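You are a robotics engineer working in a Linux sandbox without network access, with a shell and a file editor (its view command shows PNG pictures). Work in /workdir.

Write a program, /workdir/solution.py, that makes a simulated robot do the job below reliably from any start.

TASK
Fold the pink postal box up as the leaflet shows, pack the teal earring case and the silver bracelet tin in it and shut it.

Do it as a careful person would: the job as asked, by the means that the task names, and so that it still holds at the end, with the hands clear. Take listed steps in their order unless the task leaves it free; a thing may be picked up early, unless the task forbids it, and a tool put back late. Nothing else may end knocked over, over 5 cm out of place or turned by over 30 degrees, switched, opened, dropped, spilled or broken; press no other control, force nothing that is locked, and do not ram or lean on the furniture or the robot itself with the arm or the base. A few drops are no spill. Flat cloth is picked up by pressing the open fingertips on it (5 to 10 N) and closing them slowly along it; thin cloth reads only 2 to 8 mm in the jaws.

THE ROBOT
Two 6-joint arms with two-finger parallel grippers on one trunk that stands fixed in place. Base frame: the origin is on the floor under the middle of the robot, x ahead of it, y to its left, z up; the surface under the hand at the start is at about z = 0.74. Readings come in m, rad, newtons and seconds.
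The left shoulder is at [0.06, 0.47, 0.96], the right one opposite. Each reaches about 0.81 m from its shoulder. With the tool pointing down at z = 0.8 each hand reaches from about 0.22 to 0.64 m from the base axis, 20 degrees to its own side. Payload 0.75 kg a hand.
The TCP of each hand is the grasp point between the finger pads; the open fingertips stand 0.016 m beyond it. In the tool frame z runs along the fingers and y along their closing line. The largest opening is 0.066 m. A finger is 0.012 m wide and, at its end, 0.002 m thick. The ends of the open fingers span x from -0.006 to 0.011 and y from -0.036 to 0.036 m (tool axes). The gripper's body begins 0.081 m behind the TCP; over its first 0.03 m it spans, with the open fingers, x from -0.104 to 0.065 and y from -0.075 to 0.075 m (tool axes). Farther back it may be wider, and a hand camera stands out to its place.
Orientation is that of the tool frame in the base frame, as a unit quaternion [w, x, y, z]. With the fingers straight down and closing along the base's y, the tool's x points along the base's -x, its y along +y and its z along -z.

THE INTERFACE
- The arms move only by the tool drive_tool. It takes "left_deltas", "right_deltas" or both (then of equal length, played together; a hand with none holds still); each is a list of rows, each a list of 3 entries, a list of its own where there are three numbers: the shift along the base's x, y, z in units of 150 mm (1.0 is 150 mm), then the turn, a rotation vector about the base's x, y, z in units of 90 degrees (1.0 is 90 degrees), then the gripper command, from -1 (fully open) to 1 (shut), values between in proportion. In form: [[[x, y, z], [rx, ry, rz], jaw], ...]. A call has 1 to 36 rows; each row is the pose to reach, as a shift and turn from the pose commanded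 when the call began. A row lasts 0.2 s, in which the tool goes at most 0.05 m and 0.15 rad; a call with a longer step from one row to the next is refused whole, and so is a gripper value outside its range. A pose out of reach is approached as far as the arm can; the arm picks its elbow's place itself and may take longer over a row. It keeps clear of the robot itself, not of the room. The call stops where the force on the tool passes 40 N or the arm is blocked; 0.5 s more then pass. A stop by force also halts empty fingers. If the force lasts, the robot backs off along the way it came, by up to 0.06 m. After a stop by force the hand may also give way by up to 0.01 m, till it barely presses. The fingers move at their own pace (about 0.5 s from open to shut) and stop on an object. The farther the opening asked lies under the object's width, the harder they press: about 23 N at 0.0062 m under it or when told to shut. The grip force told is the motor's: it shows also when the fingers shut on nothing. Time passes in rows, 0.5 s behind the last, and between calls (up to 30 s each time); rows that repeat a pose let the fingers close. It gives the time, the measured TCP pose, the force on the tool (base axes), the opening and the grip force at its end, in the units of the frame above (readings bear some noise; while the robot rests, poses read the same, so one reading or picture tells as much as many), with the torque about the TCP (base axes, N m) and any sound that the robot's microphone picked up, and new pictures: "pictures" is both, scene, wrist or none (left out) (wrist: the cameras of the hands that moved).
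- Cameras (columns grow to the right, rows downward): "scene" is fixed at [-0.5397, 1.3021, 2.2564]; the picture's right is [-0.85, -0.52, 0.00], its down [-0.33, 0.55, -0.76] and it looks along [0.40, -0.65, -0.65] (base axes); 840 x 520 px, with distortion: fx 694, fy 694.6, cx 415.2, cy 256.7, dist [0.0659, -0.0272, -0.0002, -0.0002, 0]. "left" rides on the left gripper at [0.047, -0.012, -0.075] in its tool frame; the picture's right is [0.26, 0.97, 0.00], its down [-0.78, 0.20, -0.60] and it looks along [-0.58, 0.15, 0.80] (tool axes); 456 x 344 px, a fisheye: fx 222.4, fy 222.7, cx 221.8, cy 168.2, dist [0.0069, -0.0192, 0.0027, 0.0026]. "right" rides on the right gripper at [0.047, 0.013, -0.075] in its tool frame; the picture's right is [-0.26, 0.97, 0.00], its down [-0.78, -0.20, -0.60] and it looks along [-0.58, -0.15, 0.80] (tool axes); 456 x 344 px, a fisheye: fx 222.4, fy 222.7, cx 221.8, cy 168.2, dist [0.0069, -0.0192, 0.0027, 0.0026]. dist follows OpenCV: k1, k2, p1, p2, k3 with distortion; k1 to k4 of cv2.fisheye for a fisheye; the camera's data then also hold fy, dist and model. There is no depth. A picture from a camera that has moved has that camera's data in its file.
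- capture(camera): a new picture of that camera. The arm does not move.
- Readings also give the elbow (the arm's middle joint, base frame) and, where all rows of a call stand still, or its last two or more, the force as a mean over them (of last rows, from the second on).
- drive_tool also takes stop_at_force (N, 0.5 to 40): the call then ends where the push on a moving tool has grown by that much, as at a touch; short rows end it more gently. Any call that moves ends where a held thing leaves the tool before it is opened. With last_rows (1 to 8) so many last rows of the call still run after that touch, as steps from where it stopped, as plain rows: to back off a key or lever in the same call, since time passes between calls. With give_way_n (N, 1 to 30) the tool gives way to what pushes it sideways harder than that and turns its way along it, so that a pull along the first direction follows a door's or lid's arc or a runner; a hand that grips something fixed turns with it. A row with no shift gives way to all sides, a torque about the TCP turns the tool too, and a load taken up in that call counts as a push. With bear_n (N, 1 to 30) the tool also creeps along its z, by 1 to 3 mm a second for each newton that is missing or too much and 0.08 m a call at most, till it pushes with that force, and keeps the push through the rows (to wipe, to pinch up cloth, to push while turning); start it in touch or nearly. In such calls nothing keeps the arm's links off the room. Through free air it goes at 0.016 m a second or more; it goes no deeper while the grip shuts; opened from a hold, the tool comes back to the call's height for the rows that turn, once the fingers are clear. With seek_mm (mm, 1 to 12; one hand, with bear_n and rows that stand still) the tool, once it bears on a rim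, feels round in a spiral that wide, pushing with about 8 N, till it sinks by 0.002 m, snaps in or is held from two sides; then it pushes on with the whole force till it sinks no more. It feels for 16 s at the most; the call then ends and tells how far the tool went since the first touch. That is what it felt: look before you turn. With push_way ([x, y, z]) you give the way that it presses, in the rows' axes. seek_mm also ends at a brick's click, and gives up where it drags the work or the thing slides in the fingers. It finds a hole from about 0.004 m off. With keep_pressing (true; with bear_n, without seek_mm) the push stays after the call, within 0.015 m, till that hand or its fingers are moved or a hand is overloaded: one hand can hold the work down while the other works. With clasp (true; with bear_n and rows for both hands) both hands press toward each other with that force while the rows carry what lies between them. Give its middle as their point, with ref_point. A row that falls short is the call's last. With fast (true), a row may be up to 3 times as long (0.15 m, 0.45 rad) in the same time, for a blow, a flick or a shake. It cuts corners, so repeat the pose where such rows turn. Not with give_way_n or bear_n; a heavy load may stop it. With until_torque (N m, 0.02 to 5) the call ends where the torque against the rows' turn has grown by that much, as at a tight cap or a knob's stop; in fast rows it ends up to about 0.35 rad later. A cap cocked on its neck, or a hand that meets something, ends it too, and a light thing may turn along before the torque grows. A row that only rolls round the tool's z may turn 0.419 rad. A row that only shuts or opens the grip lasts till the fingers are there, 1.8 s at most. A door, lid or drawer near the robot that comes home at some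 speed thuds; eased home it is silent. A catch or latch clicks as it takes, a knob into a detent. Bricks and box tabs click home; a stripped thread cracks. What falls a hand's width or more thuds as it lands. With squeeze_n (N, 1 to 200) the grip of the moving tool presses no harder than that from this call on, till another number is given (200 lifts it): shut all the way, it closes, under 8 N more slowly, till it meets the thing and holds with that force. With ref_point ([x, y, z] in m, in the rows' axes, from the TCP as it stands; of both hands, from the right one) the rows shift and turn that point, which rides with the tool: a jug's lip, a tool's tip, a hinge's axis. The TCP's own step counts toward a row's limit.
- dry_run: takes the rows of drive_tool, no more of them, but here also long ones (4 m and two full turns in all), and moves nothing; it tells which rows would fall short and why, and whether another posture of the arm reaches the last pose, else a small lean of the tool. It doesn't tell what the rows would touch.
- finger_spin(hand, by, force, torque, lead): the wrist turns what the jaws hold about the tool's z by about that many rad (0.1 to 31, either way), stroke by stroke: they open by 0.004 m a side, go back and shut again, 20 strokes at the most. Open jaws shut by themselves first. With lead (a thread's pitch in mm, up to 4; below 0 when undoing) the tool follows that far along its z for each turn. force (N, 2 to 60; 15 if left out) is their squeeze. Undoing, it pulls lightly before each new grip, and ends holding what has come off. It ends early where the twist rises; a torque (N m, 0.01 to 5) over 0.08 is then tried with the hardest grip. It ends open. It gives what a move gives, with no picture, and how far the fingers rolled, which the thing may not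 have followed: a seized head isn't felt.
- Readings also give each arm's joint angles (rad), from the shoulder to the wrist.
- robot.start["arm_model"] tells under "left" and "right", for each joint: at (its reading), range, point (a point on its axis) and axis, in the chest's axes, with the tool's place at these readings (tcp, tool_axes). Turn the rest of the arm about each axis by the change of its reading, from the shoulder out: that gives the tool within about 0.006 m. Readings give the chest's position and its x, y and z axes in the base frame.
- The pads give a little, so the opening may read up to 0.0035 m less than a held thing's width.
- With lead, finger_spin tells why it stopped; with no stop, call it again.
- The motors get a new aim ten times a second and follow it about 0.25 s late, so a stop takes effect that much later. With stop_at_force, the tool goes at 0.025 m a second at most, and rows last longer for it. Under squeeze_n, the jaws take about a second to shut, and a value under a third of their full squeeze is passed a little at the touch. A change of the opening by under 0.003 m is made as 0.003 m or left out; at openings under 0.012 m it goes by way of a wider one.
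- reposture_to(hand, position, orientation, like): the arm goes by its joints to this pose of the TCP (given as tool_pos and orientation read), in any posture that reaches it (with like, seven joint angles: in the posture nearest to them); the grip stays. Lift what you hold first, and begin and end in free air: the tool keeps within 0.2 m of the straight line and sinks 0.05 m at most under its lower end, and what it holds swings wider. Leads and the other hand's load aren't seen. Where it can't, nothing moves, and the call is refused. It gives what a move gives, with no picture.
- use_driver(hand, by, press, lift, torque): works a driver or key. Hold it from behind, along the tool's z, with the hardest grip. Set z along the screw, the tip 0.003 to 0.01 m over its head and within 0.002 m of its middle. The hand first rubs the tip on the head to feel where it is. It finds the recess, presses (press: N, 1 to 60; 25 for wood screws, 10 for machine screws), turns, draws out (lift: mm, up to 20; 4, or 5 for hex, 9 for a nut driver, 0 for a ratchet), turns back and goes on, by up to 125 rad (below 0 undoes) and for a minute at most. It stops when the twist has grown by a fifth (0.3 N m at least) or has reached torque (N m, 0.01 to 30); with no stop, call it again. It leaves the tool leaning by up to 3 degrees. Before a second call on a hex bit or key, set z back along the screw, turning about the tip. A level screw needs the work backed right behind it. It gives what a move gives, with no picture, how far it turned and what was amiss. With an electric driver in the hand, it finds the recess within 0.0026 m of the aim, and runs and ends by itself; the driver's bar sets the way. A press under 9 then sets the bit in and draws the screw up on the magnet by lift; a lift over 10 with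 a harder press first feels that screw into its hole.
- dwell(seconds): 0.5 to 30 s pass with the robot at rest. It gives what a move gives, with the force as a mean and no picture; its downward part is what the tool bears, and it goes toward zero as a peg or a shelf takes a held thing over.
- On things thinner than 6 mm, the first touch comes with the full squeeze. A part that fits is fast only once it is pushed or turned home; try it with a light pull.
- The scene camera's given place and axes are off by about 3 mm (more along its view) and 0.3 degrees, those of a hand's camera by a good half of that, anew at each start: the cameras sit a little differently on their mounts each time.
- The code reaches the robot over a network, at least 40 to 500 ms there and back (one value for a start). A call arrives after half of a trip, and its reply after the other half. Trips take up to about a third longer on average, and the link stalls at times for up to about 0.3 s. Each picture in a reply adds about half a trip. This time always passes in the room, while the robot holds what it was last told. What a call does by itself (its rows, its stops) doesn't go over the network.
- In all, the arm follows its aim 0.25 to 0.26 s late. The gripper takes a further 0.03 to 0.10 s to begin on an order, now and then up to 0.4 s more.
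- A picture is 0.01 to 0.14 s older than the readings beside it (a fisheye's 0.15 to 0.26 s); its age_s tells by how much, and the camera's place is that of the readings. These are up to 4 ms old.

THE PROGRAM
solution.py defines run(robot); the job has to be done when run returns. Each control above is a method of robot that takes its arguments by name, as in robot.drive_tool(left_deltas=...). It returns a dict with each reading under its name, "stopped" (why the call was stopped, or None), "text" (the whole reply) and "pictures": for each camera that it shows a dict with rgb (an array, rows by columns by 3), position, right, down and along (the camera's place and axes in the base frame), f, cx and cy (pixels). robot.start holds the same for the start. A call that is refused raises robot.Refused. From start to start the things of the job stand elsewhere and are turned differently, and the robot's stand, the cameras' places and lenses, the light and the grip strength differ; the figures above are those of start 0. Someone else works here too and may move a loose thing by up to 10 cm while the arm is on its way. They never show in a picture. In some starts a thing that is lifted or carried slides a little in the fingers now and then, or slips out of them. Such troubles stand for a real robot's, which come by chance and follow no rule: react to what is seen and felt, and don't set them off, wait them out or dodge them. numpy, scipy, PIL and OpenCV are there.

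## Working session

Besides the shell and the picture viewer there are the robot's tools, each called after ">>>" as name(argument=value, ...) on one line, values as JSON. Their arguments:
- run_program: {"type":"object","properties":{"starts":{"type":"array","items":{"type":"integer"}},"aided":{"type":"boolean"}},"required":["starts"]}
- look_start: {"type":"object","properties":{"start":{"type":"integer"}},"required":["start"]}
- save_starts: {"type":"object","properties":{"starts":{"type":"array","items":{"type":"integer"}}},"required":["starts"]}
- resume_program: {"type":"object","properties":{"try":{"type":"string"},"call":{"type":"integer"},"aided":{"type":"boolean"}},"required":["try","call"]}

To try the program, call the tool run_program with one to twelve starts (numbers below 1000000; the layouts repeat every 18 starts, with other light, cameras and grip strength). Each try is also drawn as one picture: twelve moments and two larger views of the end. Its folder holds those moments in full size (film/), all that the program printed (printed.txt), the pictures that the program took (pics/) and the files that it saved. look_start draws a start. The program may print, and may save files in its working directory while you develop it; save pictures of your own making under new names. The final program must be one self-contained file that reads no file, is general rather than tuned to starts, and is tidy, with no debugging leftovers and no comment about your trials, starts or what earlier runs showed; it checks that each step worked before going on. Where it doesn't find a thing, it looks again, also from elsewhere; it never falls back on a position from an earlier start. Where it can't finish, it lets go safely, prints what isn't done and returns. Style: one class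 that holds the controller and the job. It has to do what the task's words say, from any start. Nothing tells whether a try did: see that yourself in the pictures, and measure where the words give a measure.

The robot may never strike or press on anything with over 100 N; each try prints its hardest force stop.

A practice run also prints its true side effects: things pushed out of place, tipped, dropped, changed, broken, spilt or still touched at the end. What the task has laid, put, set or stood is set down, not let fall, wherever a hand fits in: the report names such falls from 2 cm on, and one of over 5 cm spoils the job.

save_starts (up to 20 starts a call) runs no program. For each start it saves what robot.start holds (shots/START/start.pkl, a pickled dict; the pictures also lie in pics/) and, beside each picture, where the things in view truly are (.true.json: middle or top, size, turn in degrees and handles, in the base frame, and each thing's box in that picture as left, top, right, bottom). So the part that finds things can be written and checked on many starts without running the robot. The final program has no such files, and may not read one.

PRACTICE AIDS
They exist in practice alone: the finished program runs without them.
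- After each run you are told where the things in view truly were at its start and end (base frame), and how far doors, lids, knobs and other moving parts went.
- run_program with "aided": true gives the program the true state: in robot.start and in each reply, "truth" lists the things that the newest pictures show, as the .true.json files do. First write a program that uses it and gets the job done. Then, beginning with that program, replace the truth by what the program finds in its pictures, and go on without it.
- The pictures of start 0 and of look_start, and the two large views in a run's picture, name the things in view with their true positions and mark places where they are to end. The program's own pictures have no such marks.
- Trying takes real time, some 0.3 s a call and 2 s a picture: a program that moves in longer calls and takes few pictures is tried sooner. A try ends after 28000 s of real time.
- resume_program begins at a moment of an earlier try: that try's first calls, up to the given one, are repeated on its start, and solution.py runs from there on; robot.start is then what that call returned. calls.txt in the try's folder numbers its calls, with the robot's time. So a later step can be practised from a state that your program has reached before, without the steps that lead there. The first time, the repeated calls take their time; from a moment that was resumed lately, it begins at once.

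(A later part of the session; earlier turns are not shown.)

>>> run_program(starts=[233,199,201,203,205,206,207,220,226,227,229,231], aided=true)

```text
start 233: the program ran to its end; ended at 1624 s after 553 calls; force stops 0; side effects: none; picture: runs/113_start233/film.png
truly, at the start (base frame, m): pink postal box middle [0.305, 0.269, 0.741], turned -158.0 degrees; teal earring case middle [0.579, -0.133, 0.757], turned -24.0 degrees; pink postal box inside top [0.306, 0.267, 0.743], turned -158.0 degrees; silver bracelet tin middle [0.625, -0.055, 0.757], turned -30.0 degrees; leaflet middle [0.53, 0.446, 0.873], turned -32.0 degrees; pink postal box left side middle [0.412, 0.313, 0.741], turned to -0.0 degrees (shut 90.0, open 0.0); pink postal box left back ear middle [0.445, 0.231, 0.741], turned to 0.0 degrees (shut 90.0, open 0.0); pink postal box left front ear middle [0.379, 0.394, 0.741], turned to -0.0 degrees (shut 90.0, open 0.0); pink postal box back wall middle [0.339, 0.185, 0.741], turned to -0.0 degrees (shut 90.0, open 0.0); pink postal box left lid wing middle [0.468, 0.142, 0.741], turned to 0.0 degrees (shut 90.0, open 0.0); pink postal box front wall middle [0.271, 0.353, 0.741], turned to -0.0 degrees (shut 90.0, open 0.0); pink postal box wall top middle [0.258, 0.383, 0.741], turned to -0.0 degrees (shut 90.0, open 0.0); pink postal box lid middle [0.372, 0.106, 0.741], turned to -0.0 degrees (shut 90.0, open 0.0); pink postal box inner wall middle [0.246, 0.412, 0.741], turned to -0.0 degrees (shut 90.0, open 0.0); pink postal box right side middle [0.198, 0.225, 0.741], turned to -0.0 degrees (shut 90.0, open 0.0); pink postal box right back ear middle [0.231, 0.144, 0.741], turned to 0.0 degrees (shut 90.0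, open 0.0)
truly, at the end (base frame, m): leaflet middle [0.53, 0.446, 0.873], turned -32.0 degrees; pink postal box back wall middle [0.382, 0.101, 0.771], turned to 88.0 degrees (shut 90.0, open 0.0)
truly, parts that move: pink postal box left side turns from 90 (shut) to 0 (open) degrees: -0 at the start, -0 to 152.7 on the way, 89.9 at the end; pink postal box left back ear turns from 90 (shut) to 0 (open) degrees: 0 at the start, -50.2 to 156.6 on the way, 89.5 at the end; pink postal box left front ear turns from 90 (shut) to 0 (open) degrees: -0 at the start, -50.3 to 156.2 on the way, 89.6 at the end; pink postal box back wall turns from 90 (shut) to 0 (open) degrees: -0 at the start, -0.8 to 90.5 on the way, 88 at the end; pink postal box left lid wing turns from 90 (shut) to 0 (open) degrees: 0 at the start, 0 to 170.2 on the way, 98.4 at the end; pink postal box front wall turns from 90 (shut) to 0 (open) degrees: -0 at the start, -0.1 to 90.5 on the way, 89.6 at the end; pink postal box wall top turns from 90 (shut) to 0 (open) degrees: -0 at the start, -0.2 to 83.2 on the way, 78.5 at the end; pink postal box lid turns from 90 (shut) to 0 (open) degrees: -0 at the start, -0.2 to 95.4 on the way, 95.3 at the end
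The box is folded, packed and shut.

start 199: the program ran to its end; ended at 1614 s after 513 calls; force stops 0; side effects: none; picture: runs/113_start199/film.png
truly, at the start (base frame, m): pink postal box middle [0.433, 0.057, 0.741], turned -162.0 degrees; teal earring case middle [0.404, -0.387, 0.757], turned 26.0 degrees; pink postal box inside top [0.433, 0.056, 0.743], turned -162.0 degrees; silver bracelet tin middle [0.373, -0.303, 0.757], turned 20.0 degrees; grey order pad middle [0.388, -0.345, 0.744], turned 20.0 degrees; pink postal box right side middle [0.323, 0.022, 0.741], turned to -0.0 degrees (shut 90.0, open 0.0); pink postal box right front ear middle [0.296, 0.105, 0.741], turned to -0.0 degrees (shut 90.0, open 0.0); pink postal box right back ear middle [0.349, -0.061, 0.741], turned to 0.0 degrees (shut 90.0, open 0.0); pink postal box right lid wing middle [0.389, -0.145, 0.741], turned to 0.0 degrees (shut 90.0, open 0.0); pink postal box lid flap middle [0.511, -0.188, 0.741], turned to -0.0 degrees (shut 90.0, open 0.0); pink postal box front wall middle [0.405, 0.144, 0.741], turned to -0.0 degrees (shut 90.0, open 0.0); pink postal box back wall middle [0.46, -0.029, 0.741], turned to -0.0 degrees (shut 90.0, open 0.0); pink postal box wall top middle [0.395, 0.175, 0.741], turned to -0.0 degrees (shut 90.0, open 0.0); pink postal box inner wall middle [0.386, 0.205, 0.741], turned to -0.0 degrees (shut 90.0, open 0.0); pink postal box lid middle [0.486, -0.111, 0.741], turned to -0.0 degrees (shut 90.0, open 0.0); pink postal box left side middle [0.543, 0.092, 0.741], turned to -0.0 degrees (shut 90.0, open 0.0)
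truly, at the end (base frame, m): pink postal box middle [0.325, 0.074, 0.741], turned -136.0 degrees; pink postal box inside top [0.327, 0.072, 0.743], turned -136.0 degrees; grey order pad middle [0.388, -0.345, 0.744], turned 20.0 degrees; pink postal box wall top middle [0.285, 0.116, 0.8], turned to 83.7 degrees (shut 90.0, open 0.0); pink postal box left side middle [0.388, 0.134, 0.771], turned to 89.9 degrees (shut 90.0, open 0.0); pink postal box left lid wing middle [0.386, 0.125, 0.776], turned to 97.2 degrees (shut 90.0, open 0.0); pink postal box front wall middle [0.283, 0.118, 0.771], turned to 89.5 degrees (shut 90.0, open 0.0); pink postal box inner wall middle [0.288, 0.113, 0.772], turned to 95.5 degrees (shut 90.0, open 0.0); pink postal box lid flap middle [0.291, 0.11, 0.77], turned to 85.3 degrees (shut 90.0, open 0.0)
truly, parts that move: pink postal box right side turns from 90 (shut) to 0 (open) degrees: -0 at the start, -0 to 155.6 on the way, 90.5 at the end; pink postal box right front ear turns from 90 (shut) to 0 (open) degrees: -0 at the start, -60.3 to 151.9 on the way, 89.6 at the end; pink postal box right back ear turns from 90 (shut) to 0 (open) degrees: 0 at the start, -60.2 to 154 on the way, 89.5 at the end; pink postal box right lid wing turns from 90 (shut) to 0 (open) degrees: 0 at the start, 0 to 165.3 on the way, 93.1 at the end; pink postal box lid flap turns from 90 (shut) to 0 (open) degrees: -0 at the start, -0 to 116.5 on the way, 85.3 at the end; pink postal box front wall turns from 90 (shut) to 0 (open) degrees: -0 at the start, -0.1 to 90.5 on the way, 89.5 at the end; pink postal box back wall turns from 90 (shut) to 0 (open) degrees: -0 at the start, -0.3 to 90.5 on the way, 88 at the end; pink postal box wall top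 turns from 90 (shut) to 0 (open) degrees: -0 at the start, -0 to 97.2 on the way, 83.7 at the end
The box is folded, packed and shut.

start 201: the program ran to its end; ended at 1504 s after 502 calls; force stops 0; side effects: none; picture: runs/113_start201/film.png
truly, at the start (base frame, m): pink postal box middle [0.387, 0.05, 0.741], turned 160.0 degrees; teal earring case middle [0.39, -0.355, 0.757], turned 170.0 degrees; pink postal box inside top [0.387, 0.048, 0.743], turned 160.0 degrees; silver bracelet tin middle [0.365, -0.441, 0.757], turned 164.0 degrees; grey order pad middle [0.378, -0.398, 0.744], turned 164.0 degrees; pink postal box right side middle [0.279, 0.09, 0.741], turned to -0.0 degrees (shut 90.0, open 0.0); pink postal box right back ear middle [0.248, 0.008, 0.741], turned to 0.0 degrees (shut 90.0, open 0.0); pink postal box back wall middle [0.356, -0.035, 0.741], turned to -0.0 degrees (shut 90.0, open 0.0); pink postal box right front ear middle [0.309, 0.172, 0.741], turned to -0.0 degrees (shut 90.0, open 0.0); pink postal box right lid wing middle [0.229, -0.083, 0.741], turned to 0.0 degrees (shut 90.0, open 0.0); pink postal box front wall middle [0.419, 0.135, 0.741], turned to -0.0 degrees (shut 90.0, open 0.0); pink postal box lid middle [0.326, -0.116, 0.741], turned to -0.0 degrees (shut 90.0, open 0.0); pink postal box wall top middle [0.43, 0.165, 0.741], turned to -0.0 degrees (shut 90.0, open 0.0); pink postal box lid flap middle [0.298, -0.191, 0.741], turned to -0.0 degrees (shut 90.0, open 0.0); pink postal box left lid wing middle [0.421, -0.154, 0.741], turned to 0.0 degrees (shut 90.0, open 0.0); pink postal box inner wall middle [0.441, 0.195, 0.741], turned to -0.0 degrees (shut 90.0, open 0.0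)
truly, at the end (base frame, m): pink postal box inside top [0.391, 0.042, 0.743], turned -154.0 degrees; grey order pad middle [0.377, -0.398, 0.744], turned 164.0 degrees; pink postal box wall top middle [0.365, 0.096, 0.8], turned to 87.9 degrees (shut 90.0, open 0.0); pink postal box left front ear middle [0.417, 0.121, 0.771], turned to 89.6 degrees (shut 90.0, open 0.0)
truly, parts that move: pink postal box right side turns from 90 (shut) to 0 (open) degrees: -0 at the start, -0 to 150.7 on the way, 89.8 at the end; pink postal box right back ear turns from 90 (shut) to 0 (open) degrees: 0 at the start, -42.9 to 155.4 on the way, 89.5 at the end; pink postal box back wall turns from 90 (shut) to 0 (open) degrees: -0 at the start, -0.6 to 90.5 on the way, 88 at the end; pink postal box right front ear turns from 90 (shut) to 0 (open) degrees: -0 at the start, -42.9 to 153.2 on the way, 89.6 at the end; pink postal box right lid wing turns from 90 (shut) to 0 (open) degrees: 0 at the start, 0 to 169.6 on the way, 95.2 at the end; pink postal box front wall turns from 90 (shut) to 0 (open) degrees: -0 at the start, -0 to 90.5 on the way, 89.5 at the end; pink postal box lid turns from 90 (shut) to 0 (open) degrees: -0 at the start, -0.2 to 95.4 on the way, 95.3 at the end; pink postal box wall top turns from 90 (shut) to 0 (open) degrees: -0 at the start, -0 to 97.6 on the way, 87.9 at the end
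looking at the box: the arm fell short
The box is folded, packed and shut.

start 203: the program ran to its end; ended at 1618 s after 530 calls; force stops 0; side effects: none; picture: runs/113_start203/film.png
truly, at the start (base frame, m): pink postal box middle [0.413, 0.028, 0.741], turned 175.0 degrees; teal earring case middle [0.457, -0.371, 0.757], turned 115.0 degrees; pink postal box inside top [0.413, 0.026, 0.743], turned 175.0 degrees; silver bracelet tin middle [0.371, -0.4, 0.757], turned 109.0 degrees; pink postal box right side middle [0.298, 0.038, 0.741], turned to -0.0 degrees (shut 90.0, open 0.0); pink postal box right front ear middle [0.306, 0.126, 0.741], turned to -0.0 degrees (shut 90.0, open 0.0); pink postal box front wall middle [0.421, 0.118, 0.741], turned to -0.0 degrees (shut 90.0, open 0.0); pink postal box wall top middle [0.424, 0.151, 0.741], turned to -0.0 degrees (shut 90.0, open 0.0); pink postal box right back ear middle [0.29, -0.049, 0.741], turned to 0.0 degrees (shut 90.0, open 0.0); pink postal box back wall middle [0.405, -0.062, 0.741], turned to -0.0 degrees (shut 90.0, open 0.0); pink postal box inner wall middle [0.427, 0.182, 0.741], turned to -0.0 degrees (shut 90.0, open 0.0); grey order pad middle [0.414, -0.385, 0.744], turned 109.0 degrees; pink postal box left side middle [0.528, 0.018, 0.741], turned to -0.0 degrees (shut 90.0, open 0.0); pink postal box left front ear middle [0.536, 0.105, 0.741], turned to -0.0 degrees (shut 90.0, open 0.0); pink postal box right lid wing middle [0.294, -0.141, 0.741], turned to 0.0 degrees (shut 90.0, open 0.0); pink postal box left back ear middle [0.52, -0.07, 0.741], turned to 0.0 degrees (shut 90.0, open 0.0)
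truly, at the end (base frame, m): pink postal box middle [0.384, 0.036, 0.741], turned -157.0 degrees; pink postal box inside top [0.384, 0.035, 0.743], turned -157.0 degrees; grey order pad middle [0.414, -0.385, 0.744], turned 109.0 degrees; pink postal box wall top middle [0.36, 0.09, 0.8], turned to 87.8 degrees (shut 90.0, open 0.0)
truly, parts that move: pink postal box right side turns from 90 (shut) to 0 (open) degrees: -0 at the start, -0 to 151.4 on the way, 89.9 at the end; pink postal box right front ear turns from 90 (shut) to 0 (open) degrees: -0 at the start, -44.8 to 155 on the way, 89.6 at the end; pink postal box front wall turns from 90 (shut) to 0 (open) degrees: -0 at the start, -0.1 to 90.5 on the way, 89.6 at the end; pink postal box wall top turns from 90 (shut) to 0 (open) degrees: -0 at the start, -0 to 97.6 on the way, 87.8 at the end; pink postal box right back ear turns from 90 (shut) to 0 (open) degrees: 0 at the start, -44.7 to 155.6 on the way, 89.5 at the end; pink postal box back wall turns from 90 (shut) to 0 (open) degrees: -0 at the start, -0.7 to 90.5 on the way, 88 at the end; pink postal box inner wall turns from 90 (shut) to 0 (open) degrees: -0 at the start, -1 to 110.4 on the way, 92.5 at the end; pink postal box left side turns from 90 (shut) to 0 (open) degrees: -0 at the start, -0 to 145.6 on the way, 89.8 at the end
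The box is folded, packed and shut.

start 205: the program ran to its end; ended at 1625 s after 541 calls; force stops 0; side effects: none; picture: runs/113_start205/film.png
truly, at the start (base frame, m): pink postal box middle [0.384, 0.035, 0.741], turned 152.0 degrees; teal earring case middle [0.444, -0.356, 0.757], turned 113.0 degrees; pink postal box inside top [0.383, 0.034, 0.743], turned 152.0 degrees; silver bracelet tin middle [0.358, -0.382, 0.757], turned 107.0 degrees; grey order pad middle [0.401, -0.369, 0.744], turned 107.0 degrees; pink postal box right back ear middle [0.241, 0.012, 0.741], turned to 0.0 degrees (shut 90.0, open 0.0); pink postal box back wall middle [0.341, -0.045, 0.741], turned to -0.0 degrees (shut 90.0, open 0.0); pink postal box right side middle [0.282, 0.09, 0.741], turned to -0.0 degrees (shut 90.0, open 0.0); pink postal box right lid wing middle [0.209, -0.074, 0.741], turned to 0.0 degrees (shut 90.0, open 0.0); pink postal box lid middle [0.301, -0.12, 0.741], turned to -0.0 degrees (shut 90.0, open 0.0); pink postal box lid flap middle [0.263, -0.192, 0.741], turned to -0.0 degrees (shut 90.0, open 0.0); pink postal box left lid wing middle [0.39, -0.171, 0.741], turned to 0.0 degrees (shut 90.0, open 0.0); pink postal box right front ear middle [0.323, 0.167, 0.741], turned to -0.0 degrees (shut 90.0, open 0.0); pink postal box left back ear middle [0.444, -0.097, 0.741], turned to 0.0 degrees (shut 90.0, open 0.0); pink postal box front wall middle [0.427, 0.115, 0.741], turned to -0.0 degrees (shut 90.0, open 0.0); pink postal box left side middle [0.486, -0.02, 0.741], turned to -0.0 degrees (shut 90.0, open 0.0)
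truly, at the end (base frame, m): pink postal box inside top [0.32, -0.016, 0.743], turned -8.0 degrees; grey order pad middle [0.401, -0.369, 0.744], turned 107.0 degrees; pink postal box wall top middle [0.312, -0.076, 0.799], turned to 90.7 degrees (shut 90.0, open 0.0)
truly, parts that move: pink postal box right back ear turns from 90 (shut) to 0 (open) degrees: 0 at the start, -43.2 to 153.3 on the way, 89.5 at the end; pink postal box back wall turns from 90 (shut) to 0 (open) degrees: -0 at the start, -0.6 to 90.5 on the way, 88 at the end; pink postal box right side turns from 90 (shut) to 0 (open) degrees: -0 at the start, -0 to 150.7 on the way, 89.8 at the end; pink postal box right lid wing turns from 90 (shut) to 0 (open) degrees: 0 at the start, 0 to 171 on the way, 96.2 at the end; pink postal box lid turns from 90 (shut) to 0 (open) degrees: -0 at the start, -0.2 to 95.4 on the way, 95.3 at the end; pink postal box lid flap turns from 90 (shut) to 0 (open) degrees: -0 at the start, -0 to 109.8 on the way, 83.2 at the end; pink postal box left lid wing turns from 90 (shut) to 0 (open) degrees: 0 at the start, 0 to 168.2 on the way, 97.1 at the end; pink postal box right front ear turns from 90 (shut) to 0 (open) degrees: -0 at the start, -33.5 to 152.4 on the way, 89.6 at the end
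The box is folded, packed and shut.

start 206: the program ran to its end; ended at 2298 s after 741 calls; force stops 0; side effects: none; picture: runs/113_start206/film.png
truly, at the start (base frame, m): pink postal box middle [0.449, 0.04, 0.741], turned -170.0 degrees; teal earring case middle [0.365, -0.303, 0.757], turned -132.0 degrees; pink postal box inside top [0.45, 0.038, 0.743], turned -170.0 degrees; silver bracelet tin middle [0.426, -0.37, 0.757], turned -138.0 degrees; grey order pad middle [0.395, -0.337, 0.744], turned -138.0 degrees; pink postal box right side middle [0.335, 0.02, 0.741], turned to -0.0 degrees (shut 90.0, open 0.0); pink postal box right front ear middle [0.321, 0.106, 0.741], turned to -0.0 degrees (shut 90.0, open 0.0); pink postal box lid flap middle [0.493, -0.214, 0.741], turned to -0.0 degrees (shut 90.0, open 0.0); pink postal box front wall middle [0.434, 0.129, 0.741], turned to -0.0 degrees (shut 90.0, open 0.0); pink postal box right back ear middle [0.35, -0.066, 0.741], turned to 0.0 degrees (shut 90.0, open 0.0); pink postal box wall top middle [0.428, 0.161, 0.741], turned to -0.0 degrees (shut 90.0, open 0.0); pink postal box right lid wing middle [0.378, -0.154, 0.741], turned to 0.0 degrees (shut 90.0, open 0.0); pink postal box inner wall middle [0.423, 0.192, 0.741], turned to -0.0 degrees (shut 90.0, open 0.0); pink postal box back wall middle [0.465, -0.05, 0.741], turned to -0.0 degrees (shut 90.0, open 0.0); pink postal box lid middle [0.479, -0.134, 0.741], turned to -0.0 degrees (shut 90.0, open 0.0); pink postal box left side middle [0.563, 0.059, 0.741], turned to -0.0 degrees (shut 90.0, open 0.0)
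truly, at the end (base frame, m): pink postal box middle [0.395, -0.226, 0.748], turned 15.0 degrees; teal earring case middle [0.432, -0.239, 0.757], turned 104.0 degrees; pink postal box inside top [0.395, -0.225, 0.749], turned 15.0 degrees; silver bracelet tin middle [0.374, -0.265, 0.761], turned -62.0 degrees; pink postal box inner wall middle [0.422, -0.317, 0.798], turned to 70.0 degrees (shut 90.0, open 0.0); pink postal box left front ear middle [0.355, -0.298, 0.783], turned to 86.3 degrees (shut 90.0, open 0.0); pink postal box left side middle [0.312, -0.247, 0.781], turned to 87.6 degrees (shut 90.0, open 0.0); pink postal box front wall middle [0.418, -0.311, 0.762], turned to 23.1 degrees (shut 90.0, open 0.0); grey order pad middle [0.394, -0.342, 0.744], turned -136.0 degrees; pink postal box right front ear middle [0.468, -0.267, 0.776], turned to 88.9 degrees (shut 90.0, open 0.0); pink postal box left back ear middle [0.325, -0.183, 0.779], turned to 89.5 degrees (shut 90.0, open 0.0); pink postal box left lid wing middle [0.288, -0.112, 0.841], turned to 96.6 degrees (shut 90.0, open 0.0); pink postal box right side middle [0.481, -0.203, 0.772], turned to 87.7 degrees (shut 90.0, open 0.0); pink postal box back wall middle [0.375, -0.145, 0.765], turned to 41.5 degrees (shut 90.0, open 0.0); pink postal box right back ear middle [0.438, -0.154, 0.773], turned to 89.0 degrees (shut 90.0, open 0.0); pink postal box lid flap middle [0.354, -0.043, 0.88], turned to 60.8 degrees (shut 90.0, open 0.0)
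truly, parts that move: pink postal box right side turns from 90 (shut) to 0 (open) degrees: -0 at the start, -0 to 152 on the way, 87.7 at the end; pink postal box right front ear turns from 90 (shut) to 0 (open) degrees: -0 at the start, -47.7 to 153.6 on the way, 88.9 at the end; pink postal box lid flap turns from 90 (shut) to 0 (open) degrees: -0 at the start, -0 to 106.1 on the way, 60.8 at the end; pink postal box front wall turns from 90 (shut) to 0 (open) degrees: -0 at the start, -0 to 90.5 on the way, 23.1 at the end; pink postal box right back ear turns from 90 (shut) to 0 (open) degrees: 0 at the start, -47.6 to 152.7 on the way, 89 at the end; pink postal box wall top turns from 90 (shut) to 0 (open) degrees: -0 at the start, -0 to 80.2 on the way, 46.5 at the end; pink postal box right lid wing turns from 90 (shut) to 0 (open) degrees: 0 at the start, 0 to 166.1 on the way, 95 at the end; pink postal box inner wall turns from 90 (shut) to 0 (open) degrees: -0 at the start, -0 to 117.7 on the way, 70 at the end
shutting the lid: the lid does not come over
shutting the lid: the box cannot be made out
shutting the lid: the lid does not come over
shutting the lid: the lid does not come over
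shutting the lid: the box cannot be made out
looking at the box: the box cannot be made out
Given up: shutting the lid did not work. Not done: shutting the lid

start 207: the program ran to its end; ended at 1709 s after 512 calls; force stops 0; side effects: none; picture: runs/113_start207/film.png
truly, at the start (base frame, m): pink postal box middle [0.408, 0.032, 0.741], turned 143.0 degrees; teal earring case middle [0.507, -0.364, 0.757], turned 69.0 degrees; pink postal box inside top [0.407, 0.031, 0.743], turned 143.0 degrees; silver bracelet tin middle [0.427, -0.322, 0.757], turned 63.0 degrees; grey order pad middle [0.467, -0.343, 0.744], turned 63.0 degrees; pink postal box left lid wing middle [0.384, -0.173, 0.741], turned to 0.0 degrees (shut 90.0, open 0.0); pink postal box lid flap middle [0.255, -0.174, 0.741], turned to -0.0 degrees (shut 90.0, open 0.0); pink postal box left back ear middle [0.448, -0.107, 0.741], turned to 0.0 degrees (shut 90.0, open 0.0); pink postal box lid middle [0.303, -0.11, 0.741], turned to -0.0 degrees (shut 90.0, open 0.0); pink postal box back wall middle [0.354, -0.041, 0.741], turned to -0.0 degrees (shut 90.0, open 0.0); pink postal box left side middle [0.501, -0.037, 0.741], turned to -0.0 degrees (shut 90.0, open 0.0); pink postal box right lid wing middle [0.219, -0.051, 0.741], turned to 0.0 degrees (shut 90.0, open 0.0)
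truly, at the end (base frame, m): pink postal box inside top [0.315, 0.016, 0.743], turned -3.0 degrees; grey order pad middle [0.467, -0.343, 0.744], turned 63.0 degrees
truly, parts that move: pink postal box left lid wing turns from 90 (shut) to 0 (open) degrees: 0 at the start, 0 to 168.8 on the way, 95.6 at the end; pink postal box lid flap turns from 90 (shut) to 0 (open) degrees: -0 at the start, -0 to 108.1 on the way, 84.5 at the end; pink postal box left back ear turns from 90 (shut) to 0 (open) degrees: 0 at the start, -48.9 to 156.3 on the way, 89.5 at the end; pink postal box lid turns from 90 (shut) to 0 (open) degrees: -0 at the start, -0.2 to 95.4 on the way, 95.3 at the end; pink postal box back wall turns from 90 (shut) to 0 (open) degrees: -0 at the start, -0.9 to 90.5 on the way, 88 at the end; pink postal box left side turns from 90 (shut) to 0 (open) degrees: -0 at the start, -0 to 152.4 on the way, 91.1 at the end; pink postal box right lid wing turns from 90 (shut) to 0 (open) degrees: 0 at the start, 0 to 169.4 on the way, 98.8 at the end; pink postal box right front ear turns from 90 (shut) to 0 (open) degrees: -0 at the start, -56.7 to 154.2 on the way, 89.6 at the end
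The box is folded, packed and shut.

start 220: the program ran to its end; ended at 1721 s after 502 calls; force stops 0; side effects: none; picture: runs/113_start220/film.png
truly, at the start (base frame, m): pink postal box middle [0.321, 0.15, 0.741], turned -161.0 degrees; teal earring case middle [0.659, -0.179, 0.757], turned 65.0 degrees; pink postal box inside top [0.322, 0.148, 0.743], turned -161.0 degrees; silver bracelet tin middle [0.583, -0.132, 0.757], turned 59.0 degrees; pink postal box back wall middle [0.351, 0.064, 0.741], turned to -0.0 degrees (shut 90.0, open 0.0); pink postal box front wall middle [0.292, 0.235, 0.741], turned to -0.0 degrees (shut 90.0, open 0.0); pink postal box left side middle [0.431, 0.188, 0.741], turned to -0.0 degrees (shut 90.0, open 0.0); pink postal box right side middle [0.212, 0.112, 0.741], turned to -0.0 degrees (shut 90.0, open 0.0); pink postal box left back ear middle [0.459, 0.105, 0.741], turned to 0.0 degrees (shut 90.0, open 0.0); pink postal box right back ear middle [0.241, 0.029, 0.741], turned to 0.0 degrees (shut 90.0, open 0.0); pink postal box wall top middle [0.281, 0.266, 0.741], turned to -0.0 degrees (shut 90.0, open 0.0); pink postal box left front ear middle [0.402, 0.27, 0.741], turned to -0.0 degrees (shut 90.0, open 0.0); pink postal box right front ear middle [0.184, 0.195, 0.741], turned to -0.0 degrees (shut 90.0, open 0.0); pink postal box lid middle [0.379, -0.017, 0.741], turned to -0.0 degrees (shut 90.0, open 0.0); pink postal box inner wall middle [0.271, 0.296, 0.741], turned to -0.0 degrees (shut 90.0, open 0.0); pink postal box left lid wing middle [0.477, 0.014, 0.741], turned to 0.0 degrees (shut 90.0, open 0.0)
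truly, at the end (base frame, m): pink postal box inside top [0.331, 0.079, 0.743], turned -147.0 degrees; leaflet middle [0.592, 0.387, 0.873], turned -34.0 degrees; pink postal box wall top middle [0.299, 0.129, 0.799], turned to 92.9 degrees (shut 90.0, open 0.0); pink postal box front wall middle [0.297, 0.132, 0.771], turned to 89.5 degrees (shut 90.0, open 0.0); pink postal box lid flap middle [0.303, 0.122, 0.771], turned to 85.0 degrees (shut 90.0, open 0.0); pink postal box left side middle [0.403, 0.127, 0.771], turned to 90.1 degrees (shut 90.0, open 0.0); pink postal box lid middle [0.334, 0.074, 0.797], turned to 94.2 degrees (shut 90.0, open 0.0)
truly, parts that move: pink postal box back wall turns from 90 (shut) to 0 (open) degrees: -0 at the start, -0.7 to 90.5 on the way, 88 at the end; pink postal box front wall turns from 90 (shut) to 0 (open) degrees: -0 at the start, -0 to 90.5 on the way, 89.5 at the end; pink postal box left side turns from 90 (shut) to 0 (open) degrees: -0 at the start, -0 to 157.9 on the way, 90.1 at the end; pink postal box right side turns from 90 (shut) to 0 (open) degrees: -0 at the start, -0 to 153 on the way, 89.7 at the end; pink postal box left back ear turns from 90 (shut) to 0 (open) degrees: 0 at the start, -67.3 to 155.7 on the way, 89.5 at the end; pink postal box right back ear turns from 90 (shut) to 0 (open) degrees: 0 at the start, -51.3 to 154.6 on the way, 89.5 at the end; pink postal box wall top turns from 90 (shut) to 0 (open) degrees: -0 at the start, -1.3 to 97.5 on the way, 92.9 at the end; pink postal box left front ear turns from 90 (shut) to 0 (open) degrees: -0 at the start, -67.3 to 155.5 on the way, 89.6 at the end
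The box is folded, packed and shut.

start 226: the program ran to its end; ended at 1606 s after 535 calls; force stops 0; side effects: none; picture: runs/113_start226/film.png
truly, at the start (base frame, m): pink postal box middle [0.374, 0.208, 0.741], turned -169.0 degrees; teal earring case middle [0.648, -0.132, 0.757], turned 81.0 degrees; pink postal box inside top [0.374, 0.207, 0.743], turned -169.0 degrees; silver bracelet tin middle [0.562, -0.108, 0.757], turned 75.0 degrees; pink postal box front wall middle [0.356, 0.297, 0.741], turned to -0.0 degrees (shut 90.0, open 0.0); pink postal box wall top middle [0.35, 0.329, 0.741], turned to -0.0 degrees (shut 90.0, open 0.0); pink postal box right front ear middle [0.243, 0.271, 0.741], turned to -0.0 degrees (shut 90.0, open 0.0); pink postal box inner wall middle [0.343, 0.36, 0.741], turned to -0.0 degrees (shut 90.0, open 0.0); pink postal box right side middle [0.26, 0.185, 0.741], turned to -0.0 degrees (shut 90.0, open 0.0); pink postal box left front ear middle [0.47, 0.317, 0.741], turned to -0.0 degrees (shut 90.0, open 0.0); pink postal box back wall middle [0.392, 0.119, 0.741], turned to -0.0 degrees (shut 90.0, open 0.0); pink postal box left side middle [0.487, 0.231, 0.741], turned to -0.0 degrees (shut 90.0, open 0.0); pink postal box right back ear middle [0.278, 0.1, 0.741], turned to 0.0 degrees (shut 90.0, open 0.0); pink postal box left back ear middle [0.504, 0.145, 0.741], turned to 0.0 degrees (shut 90.0, open 0.0); leaflet middle [0.628, 0.37, 0.873], turned -62.0 degrees; pink postal box lid middle [0.408, 0.035, 0.741], turned to -0.0 degrees (shut 90.0, open 0.0)
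truly, at the end (base frame, m): leaflet middle [0.628, 0.37, 0.873], turned -62.0 degrees
truly, parts that move: pink postal box front wall turns from 90 (shut) to 0 (open) degrees: -0 at the start, -0 to 90.5 on the way, 89.5 at the end; pink postal box wall top turns from 90 (shut) to 0 (open) degrees: -0 at the start, -0 to 97.6 on the way, 84.5 at the end; pink postal box right front ear turns from 90 (shut) to 0 (open) degrees: -0 at the start, -61.5 to 151.2 on the way, 89.6 at the end; pink postal box inner wall turns from 90 (shut) to 0 (open) degrees: -0 at the start, -0 to 110.2 on the way, 94.8 at the end; pink postal box right side turns from 90 (shut) to 0 (open) degrees: -0 at the start, -0 to 156 on the way, 90 at the end; pink postal box left front ear turns from 90 (shut) to 0 (open) degrees: -0 at the start, -63.4 to 155.2 on the way, 89.6 at the end; pink postal box back wall turns from 90 (shut) to 0 (open) degrees: -0 at the start, -0.8 to 90.5 on the way, 88 at the end; pink postal box left side turns from 90 (shut) to 0 (open) degrees: -0 at the start, -0 to 156.7 on the way, 90 at the end
The box is folded, packed and shut.

start 227: the program ran to its end; ended at 1628 s after 514 calls; force stops 0; side effects: none; picture: runs/113_start227/film.png
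truly, at the start (base frame, m): pink postal box middle [0.357, 0.196, 0.741], turned -153.0 degrees; teal earring case middle [0.619, -0.093, 0.757], turned -139.0 degrees; pink postal box inside top [0.357, 0.194, 0.743], turned -153.0 degrees; silver bracelet tin middle [0.67, -0.167, 0.757], turned -145.0 degrees; pink postal box front wall middle [0.315, 0.276, 0.741], turned to -0.0 degrees (shut 90.0, open 0.0); pink postal box wall top middle [0.301, 0.305, 0.741], turned to -0.0 degrees (shut 90.0, open 0.0); pink postal box left side middle [0.46, 0.248, 0.741], turned to -0.0 degrees (shut 90.0, open 0.0); pink postal box back wall middle [0.398, 0.115, 0.741], turned to -0.0 degrees (shut 90.0, open 0.0); pink postal box left front ear middle [0.42, 0.326, 0.741], turned to -0.0 degrees (shut 90.0, open 0.0); pink postal box right side middle [0.254, 0.143, 0.741], turned to -0.0 degrees (shut 90.0, open 0.0); pink postal box inner wall middle [0.286, 0.334, 0.741], turned to -0.0 degrees (shut 90.0, open 0.0); pink postal box right front ear middle [0.214, 0.221, 0.741], turned to -0.0 degrees (shut 90.0, open 0.0); pink postal box left back ear middle [0.499, 0.17, 0.741], turned to 0.0 degrees (shut 90.0, open 0.0); pink postal box right back ear middle [0.294, 0.065, 0.741], turned to 0.0 degrees (shut 90.0, open 0.0); pink postal box lid middle [0.437, 0.039, 0.741], turned to -0.0 degrees (shut 90.0, open 0.0); pink postal box left lid wing middle [0.53, 0.083, 0.741], turned to 0.0 degrees (shut 90.0, open 0.0)
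truly, at the end (base frame, m): pink postal box inside top [0.364, 0.094, 0.743], turned -141.0 degrees; pink postal box wall top middle [0.326, 0.141, 0.8], turned to 84.6 degrees (shut 90.0, open 0.0); pink postal box front wall middle [0.324, 0.143, 0.771], turned to 89.5 degrees (shut 90.0, open 0.0); pink postal box inner wall middle [0.328, 0.138, 0.772], turned to 94.6 degrees (shut 90.0, open 0.0); pink postal box lid flap middle [0.331, 0.134, 0.769], turned to 84.6 degrees (shut 90.0, open 0.0); leaflet middle [0.65, 0.416, 0.873], turned -32.0 degrees; pink postal box left side middle [0.43, 0.15, 0.771], turned to 90.1 degrees (shut 90.0, open 0.0); pink postal box left lid wing middle [0.428, 0.141, 0.775], turned to 97.1 degrees (shut 90.0, open 0.0); pink postal box lid middle [0.367, 0.09, 0.796], turned to 95.2 degrees (shut 90.0, open 0.0)
truly, parts that move: pink postal box front wall turns from 90 (shut) to 0 (open) degrees: -0 at the start, -0.2 to 90.4 on the way, 89.5 at the end; pink postal box wall top turns from 90 (shut) to 0 (open) degrees: -0 at the start, -0.6 to 97.5 on the way, 84.6 at the end; pink postal box left side turns from 90 (shut) to 0 (open) degrees: -0 at the start, -0 to 159.3 on the way, 90.1 at the end; pink postal box back wall turns from 90 (shut) to 0 (open) degrees: -0 at the start, -0.6 to 90.5 on the way, 88 at the end; pink postal box left front ear turns from 90 (shut) to 0 (open) degrees: -0 at the start, -73.1 to 155.1 on the way, 89.6 at the end; pink postal box right side turns from 90 (shut) to 0 (open) degrees: -0 at the start, -0 to 154.2 on the way, 89.8 at the end; pink postal box inner wall turns from 90 (shut) to 0 (open) degrees: -0 at the start, -0.4 to 110.7 on the way, 94.6 at the end; pink postal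 box right front ear turns from 90 (shut) to 0 (open) degrees: -0 at the start, -55.4 to 154.6 on the way, 89.6 at the end
The box is folded, packed and shut.

start 229: the program ran to its end; ended at 1654 s after 512 calls; force stops 0; side effects: none; picture: runs/113_start229/film.png
truly, at the start (base frame, m): pink postal box middle [0.318, 0.14, 0.741], turned -131.0 degrees; teal earring case middle [0.663, -0.146, 0.757], turned 71.0 degrees; pink postal box inside top [0.32, 0.139, 0.743], turned -131.0 degrees; pink postal box left side middle [0.394, 0.228, 0.741], turned to -0.0 degrees (shut 90.0, open 0.0); pink postal box left back ear middle [0.46, 0.17, 0.741], turned to 0.0 degrees (shut 90.0, open 0.0); pink postal box back wall middle [0.387, 0.081, 0.741], turned to -0.0 degrees (shut 90.0, open 0.0); pink postal box left front ear middle [0.327, 0.285, 0.741], turned to -0.0 degrees (shut 90.0, open 0.0); pink postal box front wall middle [0.25, 0.199, 0.741], turned to -0.0 degrees (shut 90.0, open 0.0); pink postal box left lid wing middle [0.521, 0.101, 0.741], turned to 0.0 degrees (shut 90.0, open 0.0); pink postal box lid middle [0.452, 0.025, 0.741], turned to -0.0 degrees (shut 90.0, open 0.0); pink postal box wall top middle [0.225, 0.221, 0.741], turned to -0.0 degrees (shut 90.0, open 0.0); pink postal box right side middle [0.243, 0.053, 0.741], turned to -0.0 degrees (shut 90.0, open 0.0); pink postal box right back ear middle [0.309, -0.005, 0.741], turned to 0.0 degrees (shut 90.0, open 0.0); pink postal box inner wall middle [0.201, 0.241, 0.741], turned to -0.0 degrees (shut 90.0, open 0.0); pink postal box right lid wing middle [0.387, -0.055, 0.741], turned to 0.0 degrees (shut 90.0, open 0.0); pink postal box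 right front ear middle [0.177, 0.11, 0.741], turned to -0.0 degrees (shut 90.0, open 0.0)
truly, at the end (base frame, m): pink postal box inside top [0.3, 0.153, 0.743], turned -167.0 degrees; pink postal box wall top middle [0.286, 0.211, 0.8], turned to 84.6 degrees (shut 90.0, open 0.0); pink postal box front wall middle [0.286, 0.215, 0.771], turned to 89.6 degrees (shut 90.0, open 0.0); pink postal box inner wall middle [0.287, 0.208, 0.772], turned to 95.5 degrees (shut 90.0, open 0.0); pink postal box lid flap middle [0.288, 0.204, 0.768], turned to 83.5 degrees (shut 90.0, open 0.0); pink postal box lid middle [0.302, 0.148, 0.796], turned to 95.3 degrees (shut 90.0, open 0.0); pink postal box left lid wing middle [0.379, 0.168, 0.775], turned to 97.0 degrees (shut 90.0, open 0.0); pink postal box left side middle [0.384, 0.175, 0.771], turned to 89.9 degrees (shut 90.0, open 0.0); pink postal box right lid wing middle [0.226, 0.131, 0.776], turned to 102.5 degrees (shut 90.0, open 0.0); pink postal box right side middle [0.216, 0.134, 0.771], turned to 89.8 degrees (shut 90.0, open 0.0); leaflet middle [0.638, 0.293, 0.873], turned -57.0 degrees
truly, parts that move: pink postal box left side turns from 90 (shut) to 0 (open) degrees: -0 at the start, -0 to 156.3 on the way, 89.9 at the end; pink postal box left back ear turns from 90 (shut) to 0 (open) degrees: 0 at the start, -64 to 153.2 on the way, 89.5 at the end; pink postal box back wall turns from 90 (shut) to 0 (open) degrees: -0 at the start, -0.7 to 90.5 on the way, 88 at the end; pink postal box left front ear turns from 90 (shut) to 0 (open) degrees: -0 at the start, -64.1 to 151.4 on the way, 89.6 at the end; pink postal box front wall turns from 90 (shut) to 0 (open) degrees: -0 at the start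, -0.1 to 90.6 on the way, 89.6 at the end; pink postal box left lid wing turns from 90 (shut) to 0 (open) degrees: 0 at the start, 0 to 168.1 on the way, 97 at the end; pink postal box lid turns from 90 (shut) to 0 (open) degrees: -0 at the start, -1.3 to 95.4 on the way, 95.3 at the end; pink postal box wall top turns from 90 (shut) to 0 (open) degrees: -0 at the start, -0 to 97.7 on the way, 84.6 at the end
The box is folded, packed and shut.

start 231: the program ran to its end; ended at 1720 s after 560 calls; force stops 0; side effects: none; picture: runs/113_start231/film.png
truly, at the start (base frame, m): pink postal box middle [0.323, 0.171, 0.741], turned -121.0 degrees; teal earring case middle [0.662, -0.156, 0.757], turned 74.0 degrees; pink postal box inside top [0.325, 0.17, 0.743], turned -121.0 degrees; silver bracelet tin middle [0.579, -0.122, 0.757], turned 68.0 degrees; pink postal box right lid wing middle [0.425, -0.009, 0.741], turned to 0.0 degrees (shut 90.0, open 0.0); pink postal box right side middle [0.264, 0.072, 0.741], turned to -0.0 degrees (shut 90.0, open 0.0); pink postal box right front ear middle [0.189, 0.117, 0.741], turned to -0.0 degrees (shut 90.0, open 0.0); pink postal box front wall middle [0.245, 0.218, 0.741], turned to -0.0 degrees (shut 90.0, open 0.0); pink postal box right back ear middle [0.34, 0.027, 0.741], turned to 0.0 degrees (shut 90.0, open 0.0); pink postal box wall top middle [0.218, 0.234, 0.741], turned to -0.0 degrees (shut 90.0, open 0.0); pink postal box back wall middle [0.401, 0.125, 0.741], turned to -0.0 degrees (shut 90.0, open 0.0); pink postal box inner wall middle [0.19, 0.251, 0.741], turned to -0.0 degrees (shut 90.0, open 0.0); grey order pad middle [0.621, -0.139, 0.744], turned 68.0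 degrees; pink postal box left side middle [0.383, 0.271, 0.741], turned to -0.0 degrees (shut 90.0, open 0.0); pink postal box left front ear middle [0.307, 0.315, 0.741], turned to -0.0 degrees (shut 90.0, open 0.0); pink postal box lid middle [0.475, 0.081, 0.741], turned to -0.0 degrees (shut 90.0, open 0.0)
truly, at the end (base frame, m): pink postal box middle [0.337, 0.129, 0.741], turned -138.0 degrees; pink postal box inside top [0.338, 0.127, 0.743], turned -138.0 degrees; pink postal box wall top middle [0.297, 0.172, 0.8], turned to 88.0 degrees (shut 90.0, open 0.0); pink postal box front wall middle [0.295, 0.174, 0.771], turned to 89.5 degrees (shut 90.0, open 0.0); pink postal box inner wall middle [0.3, 0.169, 0.771], turned to 91.3 degrees (shut 90.0, open 0.0); pink postal box left side middle [0.401, 0.187, 0.771], turned to 89.9 degrees (shut 90.0, open 0.0); pink postal box left lid wing middle [0.4, 0.179, 0.775], turned to 94.1 degrees (shut 90.0, open 0.0); pink postal box lid middle [0.341, 0.123, 0.796], turned to 95.3 degrees (shut 90.0, open 0.0)
truly, parts that move: pink postal box right lid wing turns from 90 (shut) to 0 (open) degrees: 0 at the start, -1.8 to 172 on the way, 94.5 at the end; pink postal box right side turns from 90 (shut) to 0 (open) degrees: -0 at the start, -0 to 155.5 on the way, 89.9 at the end; pink postal box right front ear turns from 90 (shut) to 0 (open) degrees: -0 at the start, -59.9 to 155.7 on the way, 89.6 at the end; pink postal box front wall turns from 90 (shut) to 0 (open) degrees: -0 at the start, -0.3 to 90.5 on the way, 89.5 at the end; pink postal box right back ear turns from 90 (shut) to 0 (open) degrees: 0 at the start, -59.8 to 153.2 on the way, 89.5 at the end; pink postal box wall top turns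 from 90 (shut) to 0 (open) degrees: -0 at the start, -0 to 97.6 on the way, 88 at the end; pink postal box back wall turns from 90 (shut) to 0 (open) degrees: -0 at the start, -0.7 to 90.5 on the way, 88 at the end; pink postal box inner wall turns from 90 (shut) to 0 (open) degrees: -0 at the start, -0 to 110.9 on the way, 91.3 at the end
raising a side: the box is not where it was
raising a side: the box is not where it was
The box is folded, packed and shut.
```

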